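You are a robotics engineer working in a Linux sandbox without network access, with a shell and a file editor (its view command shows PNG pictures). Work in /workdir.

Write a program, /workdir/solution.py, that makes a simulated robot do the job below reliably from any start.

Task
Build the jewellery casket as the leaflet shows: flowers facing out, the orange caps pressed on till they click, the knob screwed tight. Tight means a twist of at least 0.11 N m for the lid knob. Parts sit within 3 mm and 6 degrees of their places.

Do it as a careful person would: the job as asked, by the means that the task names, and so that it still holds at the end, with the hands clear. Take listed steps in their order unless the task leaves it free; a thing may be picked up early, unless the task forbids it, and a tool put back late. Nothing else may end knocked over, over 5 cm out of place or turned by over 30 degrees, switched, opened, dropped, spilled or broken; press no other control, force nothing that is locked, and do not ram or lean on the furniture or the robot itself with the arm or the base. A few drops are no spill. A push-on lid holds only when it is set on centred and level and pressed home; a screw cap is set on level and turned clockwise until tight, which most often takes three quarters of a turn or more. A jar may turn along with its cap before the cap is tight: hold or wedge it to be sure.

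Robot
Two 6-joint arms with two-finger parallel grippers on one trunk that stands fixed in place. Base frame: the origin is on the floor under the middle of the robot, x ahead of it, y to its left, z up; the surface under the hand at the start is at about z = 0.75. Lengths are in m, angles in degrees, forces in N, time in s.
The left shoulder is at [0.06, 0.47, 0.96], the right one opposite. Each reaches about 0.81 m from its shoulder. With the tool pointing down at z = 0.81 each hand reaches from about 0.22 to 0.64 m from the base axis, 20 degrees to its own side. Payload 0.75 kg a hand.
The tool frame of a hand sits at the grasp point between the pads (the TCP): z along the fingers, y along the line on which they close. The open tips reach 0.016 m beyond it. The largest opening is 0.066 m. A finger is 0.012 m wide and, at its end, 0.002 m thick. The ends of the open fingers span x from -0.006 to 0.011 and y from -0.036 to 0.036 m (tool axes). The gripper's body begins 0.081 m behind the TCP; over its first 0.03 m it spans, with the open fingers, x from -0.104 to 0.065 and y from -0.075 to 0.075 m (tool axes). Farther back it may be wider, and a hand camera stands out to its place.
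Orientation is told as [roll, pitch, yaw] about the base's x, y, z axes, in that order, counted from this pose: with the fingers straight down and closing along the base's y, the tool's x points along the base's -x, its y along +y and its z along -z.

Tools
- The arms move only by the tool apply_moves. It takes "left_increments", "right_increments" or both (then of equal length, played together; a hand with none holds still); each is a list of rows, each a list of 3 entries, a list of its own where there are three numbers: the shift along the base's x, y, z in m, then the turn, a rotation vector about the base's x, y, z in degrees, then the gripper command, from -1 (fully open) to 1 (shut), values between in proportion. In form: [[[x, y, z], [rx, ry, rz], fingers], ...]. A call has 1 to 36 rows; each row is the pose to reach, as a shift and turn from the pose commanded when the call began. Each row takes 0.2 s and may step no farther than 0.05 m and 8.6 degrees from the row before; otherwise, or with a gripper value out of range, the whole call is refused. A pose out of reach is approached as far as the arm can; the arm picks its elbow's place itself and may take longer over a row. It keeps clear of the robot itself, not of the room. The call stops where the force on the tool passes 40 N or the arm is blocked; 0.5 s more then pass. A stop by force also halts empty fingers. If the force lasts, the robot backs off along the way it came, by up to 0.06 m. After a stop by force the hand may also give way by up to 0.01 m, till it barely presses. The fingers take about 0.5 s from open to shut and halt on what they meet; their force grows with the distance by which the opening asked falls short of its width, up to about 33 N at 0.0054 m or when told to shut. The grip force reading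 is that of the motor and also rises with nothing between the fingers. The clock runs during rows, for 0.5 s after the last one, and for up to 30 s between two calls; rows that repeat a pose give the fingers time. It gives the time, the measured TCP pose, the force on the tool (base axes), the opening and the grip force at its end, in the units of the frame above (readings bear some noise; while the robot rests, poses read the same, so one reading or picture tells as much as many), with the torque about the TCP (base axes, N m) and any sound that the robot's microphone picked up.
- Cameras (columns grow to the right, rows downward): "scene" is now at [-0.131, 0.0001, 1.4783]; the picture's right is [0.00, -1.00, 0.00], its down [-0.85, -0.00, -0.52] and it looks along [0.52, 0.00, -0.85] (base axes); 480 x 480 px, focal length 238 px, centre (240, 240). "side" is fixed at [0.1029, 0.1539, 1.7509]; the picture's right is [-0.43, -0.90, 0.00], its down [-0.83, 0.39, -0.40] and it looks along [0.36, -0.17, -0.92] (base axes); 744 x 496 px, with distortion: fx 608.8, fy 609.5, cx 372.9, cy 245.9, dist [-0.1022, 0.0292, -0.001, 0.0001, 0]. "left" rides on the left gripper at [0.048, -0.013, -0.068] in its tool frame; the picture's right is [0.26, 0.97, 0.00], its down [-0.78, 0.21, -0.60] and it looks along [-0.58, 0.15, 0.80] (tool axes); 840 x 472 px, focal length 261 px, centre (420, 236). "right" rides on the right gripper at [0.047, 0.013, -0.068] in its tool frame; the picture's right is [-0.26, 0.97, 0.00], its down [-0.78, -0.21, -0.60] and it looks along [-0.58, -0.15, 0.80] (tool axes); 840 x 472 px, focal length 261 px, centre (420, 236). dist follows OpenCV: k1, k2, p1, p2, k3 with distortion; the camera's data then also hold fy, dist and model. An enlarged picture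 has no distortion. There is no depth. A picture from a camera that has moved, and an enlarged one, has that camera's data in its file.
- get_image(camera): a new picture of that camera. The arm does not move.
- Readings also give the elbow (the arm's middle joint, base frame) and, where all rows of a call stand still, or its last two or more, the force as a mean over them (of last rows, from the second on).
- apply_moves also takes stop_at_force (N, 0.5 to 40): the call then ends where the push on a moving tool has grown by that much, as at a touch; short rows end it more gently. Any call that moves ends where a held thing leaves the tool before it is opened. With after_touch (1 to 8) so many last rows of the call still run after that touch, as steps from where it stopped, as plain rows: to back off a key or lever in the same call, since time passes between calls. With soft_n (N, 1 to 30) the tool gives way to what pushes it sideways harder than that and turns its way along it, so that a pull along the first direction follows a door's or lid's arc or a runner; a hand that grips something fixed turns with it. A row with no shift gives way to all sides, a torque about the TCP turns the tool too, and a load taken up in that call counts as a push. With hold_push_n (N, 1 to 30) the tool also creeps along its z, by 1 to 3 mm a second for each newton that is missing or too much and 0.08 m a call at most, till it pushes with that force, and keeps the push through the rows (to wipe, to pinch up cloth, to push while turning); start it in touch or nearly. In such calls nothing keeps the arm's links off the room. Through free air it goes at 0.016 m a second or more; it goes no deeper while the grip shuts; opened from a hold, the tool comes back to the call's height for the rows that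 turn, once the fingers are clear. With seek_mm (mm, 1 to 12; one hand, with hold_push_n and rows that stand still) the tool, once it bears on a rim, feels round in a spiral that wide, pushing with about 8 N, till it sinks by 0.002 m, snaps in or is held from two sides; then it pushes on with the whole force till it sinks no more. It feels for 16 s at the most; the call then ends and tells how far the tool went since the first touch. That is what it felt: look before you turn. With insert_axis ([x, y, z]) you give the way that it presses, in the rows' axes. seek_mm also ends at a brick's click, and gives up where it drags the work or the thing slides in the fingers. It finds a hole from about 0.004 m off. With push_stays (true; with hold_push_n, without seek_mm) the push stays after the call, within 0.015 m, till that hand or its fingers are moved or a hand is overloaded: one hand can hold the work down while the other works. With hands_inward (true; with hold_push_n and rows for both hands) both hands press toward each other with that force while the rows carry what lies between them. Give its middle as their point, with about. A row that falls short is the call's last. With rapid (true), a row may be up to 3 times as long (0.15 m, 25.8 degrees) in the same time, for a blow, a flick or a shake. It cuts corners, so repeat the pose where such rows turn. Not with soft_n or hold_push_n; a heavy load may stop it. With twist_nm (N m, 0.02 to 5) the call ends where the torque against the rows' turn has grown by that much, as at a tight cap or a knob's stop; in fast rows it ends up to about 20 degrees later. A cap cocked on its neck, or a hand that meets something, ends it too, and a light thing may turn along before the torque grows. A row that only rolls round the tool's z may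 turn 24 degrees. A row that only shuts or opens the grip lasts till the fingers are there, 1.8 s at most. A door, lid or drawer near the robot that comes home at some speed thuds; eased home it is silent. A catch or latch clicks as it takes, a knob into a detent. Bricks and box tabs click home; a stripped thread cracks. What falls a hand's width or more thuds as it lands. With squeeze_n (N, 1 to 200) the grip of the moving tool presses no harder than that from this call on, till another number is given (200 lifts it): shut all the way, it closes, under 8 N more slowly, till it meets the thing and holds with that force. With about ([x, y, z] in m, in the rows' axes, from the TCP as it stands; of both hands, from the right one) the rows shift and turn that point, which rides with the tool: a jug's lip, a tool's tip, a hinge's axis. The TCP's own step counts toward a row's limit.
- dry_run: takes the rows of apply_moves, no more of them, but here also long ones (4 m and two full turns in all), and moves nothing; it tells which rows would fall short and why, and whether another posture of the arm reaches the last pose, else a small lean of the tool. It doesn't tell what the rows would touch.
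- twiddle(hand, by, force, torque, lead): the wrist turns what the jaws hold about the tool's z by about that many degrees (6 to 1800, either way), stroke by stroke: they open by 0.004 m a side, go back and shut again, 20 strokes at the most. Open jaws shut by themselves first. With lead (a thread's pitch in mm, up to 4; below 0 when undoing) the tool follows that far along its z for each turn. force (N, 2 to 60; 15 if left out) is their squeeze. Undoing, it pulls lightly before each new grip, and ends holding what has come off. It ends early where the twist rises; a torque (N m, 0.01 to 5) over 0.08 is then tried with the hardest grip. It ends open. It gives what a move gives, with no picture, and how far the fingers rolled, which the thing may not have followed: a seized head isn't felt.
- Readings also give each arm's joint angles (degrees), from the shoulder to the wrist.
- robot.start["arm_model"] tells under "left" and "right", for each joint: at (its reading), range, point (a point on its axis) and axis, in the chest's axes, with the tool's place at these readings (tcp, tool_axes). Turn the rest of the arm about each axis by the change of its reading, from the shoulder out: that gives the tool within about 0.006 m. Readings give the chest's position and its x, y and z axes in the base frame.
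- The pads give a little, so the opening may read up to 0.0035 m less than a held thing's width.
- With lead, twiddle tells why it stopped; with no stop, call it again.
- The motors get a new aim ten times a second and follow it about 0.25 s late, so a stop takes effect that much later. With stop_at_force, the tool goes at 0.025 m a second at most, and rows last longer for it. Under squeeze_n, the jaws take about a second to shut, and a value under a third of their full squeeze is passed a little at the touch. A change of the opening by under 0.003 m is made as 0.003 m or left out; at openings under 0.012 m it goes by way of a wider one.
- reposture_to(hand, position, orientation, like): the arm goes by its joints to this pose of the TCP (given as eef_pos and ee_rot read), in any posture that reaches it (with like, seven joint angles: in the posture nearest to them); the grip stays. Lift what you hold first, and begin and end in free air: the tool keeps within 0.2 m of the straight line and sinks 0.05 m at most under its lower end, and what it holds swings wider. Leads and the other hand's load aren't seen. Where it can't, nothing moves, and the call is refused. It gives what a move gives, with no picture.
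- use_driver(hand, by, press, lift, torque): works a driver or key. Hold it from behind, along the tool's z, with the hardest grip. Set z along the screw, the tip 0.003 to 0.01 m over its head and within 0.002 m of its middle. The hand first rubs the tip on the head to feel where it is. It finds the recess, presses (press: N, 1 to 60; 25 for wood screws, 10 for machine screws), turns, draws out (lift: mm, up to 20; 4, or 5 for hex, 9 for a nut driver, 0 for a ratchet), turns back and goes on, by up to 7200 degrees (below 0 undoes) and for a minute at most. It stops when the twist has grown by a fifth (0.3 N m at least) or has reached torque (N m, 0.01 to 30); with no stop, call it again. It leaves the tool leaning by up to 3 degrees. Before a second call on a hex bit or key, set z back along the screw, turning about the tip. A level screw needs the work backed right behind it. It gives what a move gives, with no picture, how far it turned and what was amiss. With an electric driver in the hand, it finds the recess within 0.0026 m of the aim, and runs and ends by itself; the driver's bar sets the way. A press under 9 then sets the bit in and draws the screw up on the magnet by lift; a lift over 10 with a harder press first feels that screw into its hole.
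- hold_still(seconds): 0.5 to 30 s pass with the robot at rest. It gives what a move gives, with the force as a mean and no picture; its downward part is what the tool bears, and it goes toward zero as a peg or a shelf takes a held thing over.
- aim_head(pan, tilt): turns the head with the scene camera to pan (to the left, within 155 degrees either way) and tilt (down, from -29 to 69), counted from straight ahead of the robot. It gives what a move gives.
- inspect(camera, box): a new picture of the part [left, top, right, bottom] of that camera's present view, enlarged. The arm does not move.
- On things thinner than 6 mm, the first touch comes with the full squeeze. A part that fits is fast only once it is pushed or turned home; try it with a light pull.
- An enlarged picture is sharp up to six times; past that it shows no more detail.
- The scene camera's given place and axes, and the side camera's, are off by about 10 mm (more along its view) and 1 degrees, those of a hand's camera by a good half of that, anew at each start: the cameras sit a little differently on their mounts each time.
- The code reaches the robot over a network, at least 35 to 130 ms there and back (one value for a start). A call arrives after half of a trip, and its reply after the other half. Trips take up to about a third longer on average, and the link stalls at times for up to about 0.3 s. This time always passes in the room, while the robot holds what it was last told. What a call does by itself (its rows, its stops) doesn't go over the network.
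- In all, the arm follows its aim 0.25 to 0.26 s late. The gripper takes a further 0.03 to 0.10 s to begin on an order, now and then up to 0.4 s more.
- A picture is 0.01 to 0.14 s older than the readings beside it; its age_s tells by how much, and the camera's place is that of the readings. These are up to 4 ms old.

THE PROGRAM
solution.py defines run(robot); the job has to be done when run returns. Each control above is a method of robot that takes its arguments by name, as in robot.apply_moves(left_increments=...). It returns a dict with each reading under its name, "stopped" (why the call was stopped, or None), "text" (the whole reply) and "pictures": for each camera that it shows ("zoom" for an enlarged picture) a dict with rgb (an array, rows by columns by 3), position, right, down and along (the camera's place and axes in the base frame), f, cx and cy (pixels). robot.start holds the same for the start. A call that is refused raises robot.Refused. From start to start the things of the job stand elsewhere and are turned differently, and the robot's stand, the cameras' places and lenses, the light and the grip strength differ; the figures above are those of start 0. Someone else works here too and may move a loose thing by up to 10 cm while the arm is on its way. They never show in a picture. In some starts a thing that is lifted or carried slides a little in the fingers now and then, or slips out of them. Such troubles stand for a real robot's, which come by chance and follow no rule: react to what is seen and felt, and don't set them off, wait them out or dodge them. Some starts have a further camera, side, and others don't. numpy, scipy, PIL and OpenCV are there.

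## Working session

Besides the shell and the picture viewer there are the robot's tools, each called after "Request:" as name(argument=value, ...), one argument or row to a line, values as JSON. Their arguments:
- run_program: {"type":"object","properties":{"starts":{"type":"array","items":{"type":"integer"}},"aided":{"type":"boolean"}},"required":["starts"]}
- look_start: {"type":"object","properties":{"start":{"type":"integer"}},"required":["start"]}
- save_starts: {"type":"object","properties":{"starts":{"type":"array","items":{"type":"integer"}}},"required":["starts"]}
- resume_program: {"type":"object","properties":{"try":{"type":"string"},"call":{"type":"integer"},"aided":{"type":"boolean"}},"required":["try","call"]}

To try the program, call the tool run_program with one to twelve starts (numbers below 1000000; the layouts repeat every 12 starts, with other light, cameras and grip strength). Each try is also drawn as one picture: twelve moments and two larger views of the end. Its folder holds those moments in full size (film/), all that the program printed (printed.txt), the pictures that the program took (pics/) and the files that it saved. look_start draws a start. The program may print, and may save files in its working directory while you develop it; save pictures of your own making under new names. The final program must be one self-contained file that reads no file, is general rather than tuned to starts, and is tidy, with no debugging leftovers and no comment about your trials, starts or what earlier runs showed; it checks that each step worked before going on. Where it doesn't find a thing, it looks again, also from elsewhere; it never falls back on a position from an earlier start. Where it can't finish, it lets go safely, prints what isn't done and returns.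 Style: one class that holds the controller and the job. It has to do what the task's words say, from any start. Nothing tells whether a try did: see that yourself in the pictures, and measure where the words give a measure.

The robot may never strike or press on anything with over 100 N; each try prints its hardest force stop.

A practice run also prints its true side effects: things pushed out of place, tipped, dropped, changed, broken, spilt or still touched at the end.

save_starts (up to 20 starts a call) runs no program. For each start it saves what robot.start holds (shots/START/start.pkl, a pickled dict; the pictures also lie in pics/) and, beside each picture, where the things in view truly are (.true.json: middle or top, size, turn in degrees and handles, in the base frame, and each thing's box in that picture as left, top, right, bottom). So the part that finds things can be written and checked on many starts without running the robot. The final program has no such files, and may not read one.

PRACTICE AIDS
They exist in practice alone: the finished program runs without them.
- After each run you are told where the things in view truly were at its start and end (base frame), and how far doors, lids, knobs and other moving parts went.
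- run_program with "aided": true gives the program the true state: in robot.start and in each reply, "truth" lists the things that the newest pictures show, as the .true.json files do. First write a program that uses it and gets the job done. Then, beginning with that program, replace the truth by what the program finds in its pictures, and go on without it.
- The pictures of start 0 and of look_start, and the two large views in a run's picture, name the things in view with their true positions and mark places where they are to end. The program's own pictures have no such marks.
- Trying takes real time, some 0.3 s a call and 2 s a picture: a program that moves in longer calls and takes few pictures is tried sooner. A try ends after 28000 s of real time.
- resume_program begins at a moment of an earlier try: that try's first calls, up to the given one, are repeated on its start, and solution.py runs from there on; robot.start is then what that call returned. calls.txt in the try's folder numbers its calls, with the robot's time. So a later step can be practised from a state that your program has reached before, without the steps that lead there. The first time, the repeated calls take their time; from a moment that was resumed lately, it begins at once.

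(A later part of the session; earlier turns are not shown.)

Request:
run_program(
  starts=[35,33,28,27],
  aided=true,
)

```text
start 35: the program ran to its end; ended at 334 s after 217 calls; force stops 0; side effects: none; picture: runs/022_start35/film.png
truly, at the start (base frame, m): long painted panel middle [0.556, 0.225, 0.783], turned -90.0 degrees; long painted panel middle [0.501, 0.225, 0.783], turned -90.0 degrees; short painted panel middle [0.556, -0.175, 0.783], turned -90.0 degrees; short painted panel middle [0.496, -0.175, 0.783], turned -90.0 degrees; long divider middle [0.446, 0.225, 0.779], turned -90.0 degrees; short divider middle [0.556, -0.3, 0.779], turned -90.0 degrees; short divider middle [0.496, -0.3, 0.779], turned -90.0 degrees; painted lid middle [0.367, 0.186, 0.78], turned 87.0 degrees; corner cap middle [0.314, -0.162, 0.767], turned 140.0 degrees; corner cap middle [0.349, -0.168, 0.767], turned -47.0 degrees; corner cap middle [0.525, -0.369, 0.767], turned 35.0 degrees; corner cap middle [0.464, -0.279, 0.767], turned 175.0 degrees; lid knob middle [0.378, -0.294, 0.769], turned 75.0 degrees; grey project board middle [0.441, 0.0, 0.759], turned -90.0 degrees; casket frame middle [0.486, 0.0, 0.792], turned -90.0 degrees; cotton bud middle [0.635, -0.36, 0.752], turned 70.0 degrees
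truly, at the end (base frame, m): long painted panel middle [0.435, 0.001, 0.793], turned -90.0 degrees; long painted panel middle [0.536, 0.001, 0.793], turned 90.0 degrees; short painted panel middle [0.556, -0.175, 0.783], turned -90.0 degrees; short painted panel middle [0.485, 0.076, 0.793], turned -180.0 degrees; long divider middle [0.446, 0.225, 0.779], turned -90.0 degrees; short divider middle [0.556, -0.3, 0.779], turned -90.0 degrees; short divider middle [0.496, -0.3, 0.779], turned -90.0 degrees; painted lid middle [0.367, 0.186, 0.78], turned 87.0 degrees; corner cap middle [0.314, -0.162, 0.767], turned 140.0 degrees; corner cap middle [0.349, -0.168, 0.767], turned -47.0 degrees; corner cap middle [0.525, -0.369, 0.767], turned 35.0 degrees; corner cap middle [0.464, -0.279, 0.767], turned 175.0 degrees; lid knob middle [0.378, -0.294, 0.769], turned 75.0 degrees; casket frame middle [0.486, 0.001, 0.792], turned -90.0 degrees; grey project board middle [0.441, 0.0, 0.759], turned -90.0 degrees; casket leaflet middle [0.69, 0.03, 0.874], turned -90.0 degrees
                                                              ^^^^^^^^^^^^^^^^^^^^^^^^^^^^^^^^
RuntimeError: time limit

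start 33: the program ran to its end; ended at 327 s after 222 calls; force stops 0; side effects: none; picture: runs/022_start33/film.png
truly, at the start (base frame, m): long painted panel middle [0.606, 0.225, 0.783], turned -90.0 degrees; long painted panel middle [0.551, 0.225, 0.783], turned -90.0 degrees; short painted panel middle [0.606, -0.175, 0.783], turned -90.0 degrees; short painted panel middle [0.546, -0.175, 0.783], turned -90.0 degrees; long divider middle [0.496, 0.225, 0.779], turned -90.0 degrees; short divider middle [0.606, -0.3, 0.779], turned -90.0 degrees; short divider middle [0.546, -0.3, 0.779], turned -90.0 degrees; painted lid middle [0.398, 0.302, 0.777], turned -167.0 degrees; corner cap middle [0.35, -0.167, 0.767], turned -118.0 degrees; corner cap middle [0.665, -0.251, 0.758], turned -80.0 degrees; corner cap middle [0.492, -0.345, 0.767], turned -94.0 degrees; corner cap middle [0.415, -0.402, 0.759], turned -93.0 degrees; lid knob middle [0.359, -0.121, 0.769], turned 90.0 degrees; grey project board middle [0.491, 0.0, 0.759], turned -90.0 degrees; casket frame middle [0.536, 0.0, 0.792], turned -90.0 degrees; casket leaflet middle [0.74, 0.03, 0.874], turned -90.0 degrees
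truly, at the end (base frame, m): long painted panel middle [0.485, 0.001, 0.793], turned -90.0 degrees; long painted panel middle [0.585, 0.0, 0.793], turned 90.0 degrees; short painted panel middle [0.606, -0.175, 0.783], turned -90.0 degrees; short painted panel middle [0.535, -0.075, 0.793], turned 0.0 degrees; long divider middle [0.496, 0.225, 0.779], turned -90.0 degrees; short divider middle [0.606, -0.3, 0.779], turned -90.0 degrees; short divider middle [0.546, -0.3, 0.779], turned -90.0 degrees; painted lid middle [0.398, 0.303, 0.777], turned -167.0 degrees; corner cap middle [0.35, -0.167, 0.767], turned -118.0 degrees; corner cap middle [0.665, -0.251, 0.758], turned -80.0 degrees; corner cap middle [0.492, -0.345, 0.767], turned -94.0 degrees; lid knob middle [0.359, -0.121, 0.769], turned 90.0 degrees; casket frame middle [0.535, 0.0, 0.792], turned -90.0 degrees; grey project board middle [0.491, 0.0, 0.759], turned -90.0 degrees; casket leaflet middle [0.74, 0.03, 0.874], turned -90.0 degrees; blue paint jar lid middle [0.725, -0.275, 0.785], turned -80.0 degrees
                                                              ^^^^^^^^^^^^^^^^^^^^^^^^^^^^^^^^
RuntimeError: time limit

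start 28: the program ran to its end; ended at 263 s after 179 calls; force stops 0; side effects: none; picture: runs/022_start28/film.png
truly, at the start (base frame, m): long painted panel middle [0.506, 0.225, 0.783], turned -90.0 degrees; long painted panel middle [0.451, 0.225, 0.783], turned -90.0 degrees; short painted panel middle [0.506, -0.175, 0.783], turned -90.0 degrees; short painted panel middle [0.446, -0.175, 0.783], turned -90.0 degrees; long divider middle [0.396, 0.225, 0.779], turned -90.0 degrees; short divider middle [0.506, -0.3, 0.779], turned -90.0 degrees; short divider middle [0.446, -0.3, 0.779], turned -90.0 degrees; painted lid middle [0.321, 0.303, 0.777], turned -81.0 degrees; corner cap middle [0.395, -0.137, 0.767], turned -64.0 degrees; corner cap middle [0.243, -0.021, 0.767], turned 126.0 degrees; corner cap middle [0.304, -0.323, 0.767], turned -41.0 degrees; corner cap middle [0.273, -0.156, 0.767], turned 124.0 degrees; lid knob middle [0.266, -0.213, 0.769], turned -77.0 degrees; casket frame middle [0.436, 0.0, 0.792], turned -90.0 degrees; grey project board middle [0.391, 0.0, 0.759], turned -90.0 degrees; casket leaflet middle [0.64, 0.03, 0.874], turned -90.0 degrees
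truly, at the end (base frame, m): long painted panel middle [0.386, 0.0, 0.793], turned -90.0 degrees; long painted panel middle [0.486, 0.001, 0.793], turned 90.0 degrees; short painted panel middle [0.506, -0.175, 0.783], turned -90.0 degrees; short painted panel middle [0.436, 0.075, 0.793], turned -180.0 degrees; long divider middle [0.396, 0.225, 0.779], turned -90.0 degrees; short divider middle [0.506, -0.3, 0.779], turned -90.0 degrees; short divider middle [0.446, -0.3, 0.779], turned -90.0 degrees; painted lid middle [0.321, 0.303, 0.777], turned -81.0 degrees; corner cap middle [0.395, -0.137, 0.767], turned -64.0 degrees; corner cap middle [0.243, -0.021, 0.767], turned 126.0 degrees; corner cap middle [0.304, -0.323, 0.767], turned -41.0 degrees; corner cap middle [0.273, -0.156, 0.767], turned 124.0 degrees; lid knob middle [0.266, -0.213, 0.769], turned -77.0 degrees; casket frame middle [0.436, 0.001, 0.792], turned -90.0 degrees; grey project board middle [0.391, 0.0, 0.759], turned -90.0 degrees; casket leaflet middle [0.64, 0.03, 0.874], turned -90.0 degrees
                                                              ^^^^^^^^^^^^^^^^^^^^^^^^^^^^^^^^
RuntimeError: time limit

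start 27: the program ran to its end; ended at 310 s after 215 calls; force stops 0; side effects: none; picture: runs/022_start27/film.png
truly, at the start (base frame, m): long painted panel middle [0.506, 0.425, 0.783], turned -90.0 degrees; long painted panel middle [0.451, 0.425, 0.783], turned -90.0 degrees; short painted panel middle [0.506, 0.025, 0.783], turned -90.0 degrees; short painted panel middle [0.446, 0.025, 0.783], turned -90.0 degrees; long divider middle [0.396, 0.425, 0.779], turned -90.0 degrees; short divider middle [0.506, -0.1, 0.779], turned -90.0 degrees; short divider middle [0.446, -0.1, 0.779], turned -90.0 degrees; painted lid middle [0.277, 0.372, 0.779], turned -84.0 degrees; corner cap middle [0.413, 0.019, 0.767], turned 142.0 degrees; corner cap middle [0.298, -0.088, 0.767], turned -16.0 degrees; corner cap middle [0.239, 0.081, 0.767], turned 180.0 degrees; corner cap middle [0.518, -0.168, 0.767], turned -7.0 degrees; lid knob middle [0.238, 0.165, 0.769], turned 132.0 degrees; blue paint jar lid middle [0.625, -0.075, 0.785], turned -80.0 degrees; casket frame middle [0.436, 0.2, 0.792], turned -90.0 degrees; grey project board middle [0.391, 0.2, 0.759], turned -90.0 degrees
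truly, at the end (base frame, m): long painted panel middle [0.485, 0.199, 0.793], turned 90.0 degrees; long painted panel middle [0.385, 0.201, 0.793], turned -91.0 degrees; short painted panel middle [0.434, 0.124, 0.793], turned -1.0 degrees; short painted panel middle [0.436, 0.275, 0.793], turned 180.0 degrees; long divider middle [0.396, 0.425, 0.779], turned -90.0 degrees; short divider middle [0.506, -0.1, 0.779], turned -90.0 degrees; short divider middle [0.446, -0.1, 0.779], turned -90.0 degrees; painted lid middle [0.277, 0.371, 0.779], turned -84.0 degrees; corner cap middle [0.413, 0.019, 0.767], turned 142.0 degrees; corner cap middle [0.298, -0.088, 0.767], turned -16.0 degrees; corner cap middle [0.239, 0.081, 0.767], turned 180.0 degrees; corner cap middle [0.518, -0.168, 0.767], turned -7.0 degrees; lid knob middle [0.238, 0.165, 0.769], turned 132.0 degrees; casket frame middle [0.435, 0.2, 0.792], turned -91.0 degrees; grey project board middle [0.391, 0.2, 0.759], turned -90.0 degrees; casket leaflet middle [0.64, 0.23, 0.874], turned -90.0 degrees
                                                              ^^^^^^^^^^^^^^^^^^^^^^^^^^^^^^^^
RuntimeError: time limit
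```

```bash
cd /workdir; ls; cat solution.py; wc dev/src/*.py dev/casket.py
```

```text
dev
pics
runs
shots
solution.py
start0
import sys; sys.path.insert(0,'/workdir/dev')
from dbg import *
def run(robot): main(robot, lambda b: b.work(), limit=260)
   129    709   4947 dev/src/a_shapes.py
   218   2037  12406 dev/src/b_parts.py
   221   1691  12386 dev/src/c_vision.py
  1043   7300  59155 dev/src/d_job.py
  1611  11737  88894 dev/casket.py
  3222  23474 177788 total
```

```bash
cd /workdir/dev; cat dbg.py; cat sl.py; cat ll.py; cat show.py
```

```text
"""Development harness: logs everything the builder does."""
import sys, os, pickle, time, traceback, copy, shutil
import casket
from casket import *
np.set_printoptions(precision=2, suppress=True, linewidth=220)

def strip(reply, pics=False):
    return {k: v for k, v in reply.items() if pics or k not in ('pictures', 'arm_model')}

class Proxy:
    def __init__(self, robot, log, first=0):
        self._r, self.start, self.Refused, self.n, self.log = robot, robot.start, robot.Refused, first, log
        self.setbacks = 0; self.limit = 1e9; self.clock = 0; self.truth = robot.start.get('truth'); self.last = None; self.calls = open('calls.pkl', 'ab')
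    def __getattr__(self, name):
        def call(**kw):
            t0 = time.time()
            try: r = getattr(self._r, name)(**kw)
            except self.Refused as e:
                self.log('REFUSED', name, e); raise
            self.n += 1; self.last = r; r['wall'] = (t0, time.time(), time.process_time())
            self.clock = r.get('clock', self.clock)
            if r.get('truth'): self.truth = r['truth']
            pickle.dump((self.n, name, kw, strip(r)), self.calls); self.calls.flush()
            if r.get('stopped'): self.log('STOPPED', name, r['stopped'])
            if r.get('heard'): self.log('SOUND', r['heard'])
            return r
        return call

def draw(v, found, path, title='', image=None):
    im = (np.clip((v.image if image is None else image) / 255, 0, 1) ** 0.8 * 255).astype(np.uint8).copy()
    m = found.marks
    if len(m.points):
        uv = project(v, m.points) + (m.normals * m.shift[:, None] if hasattr(m, 'shift') else 0)
        for i, p in enumerate(uv):
            cv2.circle(im, tuple(np.round(p * 16).astype(int)), 14, (0, 255, 0) if hasattr(m, 'trust') and m.trust[i] > .2 else (255, 0, 255), -1, cv2.LINE_AA, 4)
    cv2.putText(im, title, (4, 14), cv2.FONT_HERSHEY_SIMPLEX, 0.45, (255, 255, 0), 1, cv2.LINE_AA)
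    if path: cv2.imwrite(path, im[..., ::-1], [cv2.IMWRITE_JPEG_QUALITY, 90])
    return im

def state(b):
    return {k: v for k, v in vars(b).items() if k not in ('robot', 'file', 'depth', 'patience') and not callable(v)}

def patch(b):
    if not hasattr(b, 'heard'):
        b.heard = ''
        for a in b.arms: a.trim[:] = 0
    if not hasattr(b, 'astray'):
        b.astray, b.decoys = False, []
        for a in b.arms: a.leg = None

def relink(b):
    for t in b.things: t.kind = KINDS.get(t.kind.name, t.kind)

def fmt(x):
    if isinstance(x, np.ndarray): return 'T' + str(twist(x)) if x.shape == (4, 4) else str(x) if x.size < 10 else f'<{x.shape}>'
    if isinstance(x, Bag):
        if hasattr(x, 'kind'): return x.kind.name
        if hasattr(x, 'name'): return x.name
        if hasattr(x, 'image'): return 'view'
        return '{' + ' '.join(f'{k}={fmt(v)}' for k, v in vars(x).items()) + '}'
    if isinstance(x, (list, tuple)): return '[' + ','.join(fmt(v) for v in x) + ']' if len(x) < 7 else f'<{len(x)}>'
    if isinstance(x, (float, np.floating)): return f'{x:.2f}'
    if callable(x): return 'fn'
    return str(x)

class Debug(CasketBuilder):
    depth, patience = 0, 3
    def __init__(self, robot, resume=None):
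        self.file = open('log.txt', 'a')
        for d in ('fits', 'looks', 'cp'): os.makedirs(d, exist_ok=True)
        shutil.copy(casket.__file__, 'casket_used.py')
        if resume:
            self.robot = Proxy(robot, self.log, resume[1])
            vars(self).update(pickle.load(open(f'/workdir/runs/{resume[0]}/cp/{resume[1]}.pkl', 'rb'))); relink(self); patch(self)
        else:
            super().__init__(Proxy(robot, self.log))
    def log(self, *a):
        print(f'{self.robot.n:4d} {self.robot.clock:6.1f}', ' ' * self.depth, *[fmt(x) for x in a], file=self.file, flush=True)
    def checkpoint(self):
        pickle.dump(state(self), open(f'cp/{self.robot.n}.pkl', 'wb')); self.log('CHECKPOINT', self.robot.n)
    def picture(self, camera, region=None):
        v = super().picture(camera, region); self.nfit = 0
        pickle.dump(dict(state=state(self), camera=camera, region=region, reply=self.robot.last, truth=self.robot.truth), open(f'looks/{self.robot.n}.pkl', 'wb'))
        return v
    def fit(self, view, solids, T, cov, others, *a, **k):
        t0 = time.process_time()
        f = super().fit(view, solids, T, cov, others, *a, **k)
        view.nfit = self.nfit = getattr(self, 'nfit', 0) + 1
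        txt = f'share {f.share:.2f} n {f.count} d {twist(inv(T) @ f.T)} sd {np.sqrt(np.diag(f.cov))}'
        draw(view, f, f'fits/{self.robot.n}_{view.nfit}.jpg', f'{self.robot.n}_{view.nfit} ' + txt)
        self.log(f'fit{view.nfit}', txt)
        return f
    def look(self, arm, *a, **k):
        v = super().look(arm, *a, **k)
        self.log('look', arm.name, v.located, 'site', self.belief[:4], 'frame', self.belief[4:7], 'off', self.belief[arm.slots])
        return v
    def play(self, arm, path, *a, **k):
        q0 = self.joints(arm)
        r = super().play(arm, path, *a, **k)
        want, now = self.base(arm) @ chain(path[-1])[6], self.tool(arm)
        H = arm.load.T if arm.load else np.eye(4)
        self.log(f'play {len(path)}', 'at', (now @ H)[:3, 3], 'miss', (now @ H)[:3, 3] - (want @ H)[:3, 3], twist(now @ inv(want))[3:], 'dq', self.joints(arm) - path[-1],
                 'F', np.array(r[arm.name + '_ft_force']).round(0), f'gap {arm.gap:.1f}')
        return r
    def glance(self, arm, point):
        v = super().glance(arm, point); self.log('head', v is not None); return v
    def truths(self):
        site = inv(pose(self.belief[:3], self.belief[3] * Z))
        return [(t['name'], carry(site, np.array(t['centre']) * 1000), t.get('yaw'), t.get('tilt')) for t in self.robot.truth or []]

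def traced(name, before=None):
    def wrap(self, *a, **k):
        if before: before(self)
        if name == 'fit_part' and self.robot.clock > self.robot.limit: raise RuntimeError('time limit')
        self.log('>', name, *a, *[f'{n}={fmt(v)}' for n, v in k.items()]); self.depth += 1
        try: r = getattr(CasketBuilder, name)(self, *a, **k)
        except (Setback, Unfinished) as e:
            if not hasattr(e, 'told'):
                e.told = True; self.log('SETBACK', type(e).__name__, str(e)); self.robot.setbacks += 1
                if self.robot.setbacks > self.patience: self.checkpoint(); raise RuntimeError('too many setbacks')
            raise
        finally: self.depth -= 1
        if r is not None and not isinstance(r, dict): self.log('<', name, r)
        return r
    setattr(Debug, name, wrap)

QUIET = 'landmarks glance sweeps read base joints tool frame place solids resting scenery as_view picture fit look play move angles bulk grip_costs spots holds register steer park strain stances loose free_seats host target check_grip plan measure restart visit grip travel easiest over open_steps middle ground holds enlarge sight gather face_lid face_panel best_leg steer'.split()
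SAVE = 'fit_part pick slide_in set_down press_on lay_in set_on tighten survey secure'.split()
for name, f in list(vars(CasketBuilder).items()):
    if callable(f) and not name.startswith('_') and name not in QUIET and not isinstance(f, staticmethod):
        traced(name, (lambda s: s.checkpoint()) if name in SAVE else None)

def main(robot, job, resume=None, patience=3, limit=1e9):
    b = Debug(robot, resume); b.patience = patience; b.robot.limit = limit
    try: job(b)
    except Exception:
        b.log(traceback.format_exc()); print(traceback.format_exc()[-120:])
    b.checkpoint()
import sys,glob,re
for r in sys.argv[1].split(','):
  for run in sorted(glob.glob(f'/workdir/runs/{r}*')):
    L=open(run+'/log.txt').read().split('\n'); out=[]; print('==',run[14:])
    for l in L:
        m=re.match(r'\s*(\d+)\s+([\d.]+)\s+(.*)',l)
        if not m:
            if 'Error' in l or 'Unfinished' in l or 'Setback' in l: out.append('\n!! '+l.strip()[:150])
            continue
        n,t,x=m.groups(); w=x.split()
        if x.startswith('> fit_part'): out.append(f'\n[{n} {float(t):.0f}s] '+' '.join(w[2:4] if w[2] in('long','short') else w[2:3])+':')
        elif x.startswith('> pick'): out.append(f'pick@{n}'+re.search(r'arm=(\w)',x).group(1))
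        elif x.startswith('< pick False'): out.append('replan')
        elif re.match(r'> (set_down|enter|watch|survey|press_on|set_on|lay_in|slide_in|search|secure|tighten|tamp)',x): out.append(w[1]+'@'+n)
        elif x.startswith('> sway'): out.append('~')
        elif x.startswith('< lower False'): out.append('STUCK@'+n)
        elif x.startswith('< seated'): out.append(x[2:]+'@'+n)
        elif re.match('STOPPED|SOUND|REFUSED|SETBACK|NOTE',x): out.append(f'<{n} {x[:90]}>')
        elif x.startswith('fit') and len(sys.argv)>2 and float(w[2])<float(sys.argv[2]): out.append(f'(fit {n}_{w[0][3:]} {w[2]})')
    print(' '.join(out).replace('~ ~','~~').replace('~ ~','~~'))
import sys,glob,re
run=glob.glob(f'/workdir/runs/{sys.argv[1]}*')[0]; a,b=int(sys.argv[2]),int(sys.argv[3]); o=sys.argv[4] if len(sys.argv)>4 else ''
for l in open(run+'/log.txt'):
    m=re.match(r'\s*(\d+)\s+[\d.]+\s+(.*)',l)
    if not m or not a<=int(m.group(1))<=b: continue
    x=m.group(2)
    if re.match(r'> (sway|check_load|enlarge|best_leg)|< (enlarge|lower True|best_leg|pick True)|CHECK',x): continue
    if x.startswith('look') and 'l' not in o: continue
    if x.startswith('fit') and 'f' not in o: continue
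    if x.startswith('play') and 'P' in o: continue
    if 'q' not in o: x=re.sub(r'dq \[[^]]*\]','',x)
    if 's' not in o: x=re.sub(r' sd .*','',x)
    x=re.sub(r'\{T=.*','',x); x=re.sub(r'(\.\d)\d',r'\1',x) if not x.startswith('fit') else x; x=re.sub(r'\s+',' ',x).replace('[ ','[').replace(' ]',']').replace('. ',' ').replace('.]',']')
    print(m.group(1),x[:150])
import sys,glob,cv2,numpy as np
run=glob.glob('/workdir/runs/'+sys.argv[1]+'*')[0]
names=sys.argv[2].split(','); cols=int(sys.argv[3]) if len(sys.argv)>3 else 2; sc=float(sys.argv[4]) if len(sys.argv)>4 else 1
ims=[cv2.imread(f'{run}/fits/{n}.jpg') for n in names]
if len(sys.argv)>5:
    l,t,r,b=map(int,sys.argv[5].split(',')); ims=[i[t:b,l:r] for i in ims]
ims=[cv2.resize(i,None,fx=sc,fy=sc,interpolation=cv2.INTER_CUBIC if sc>1 else cv2.INTER_AREA) for i in ims]
h=max(i.shape[0] for i in ims);w=max(i.shape[1] for i in ims)
W=np.zeros((h*((len(ims)+cols-1)//cols),w*cols,3),np.uint8)
for k,i in enumerate(ims): W[k//cols*h:k//cols*h+i.shape[0],k%cols*w:k%cols*w+i.shape[1]]=i
cv2.imwrite('/tmp/s.png',W)
```

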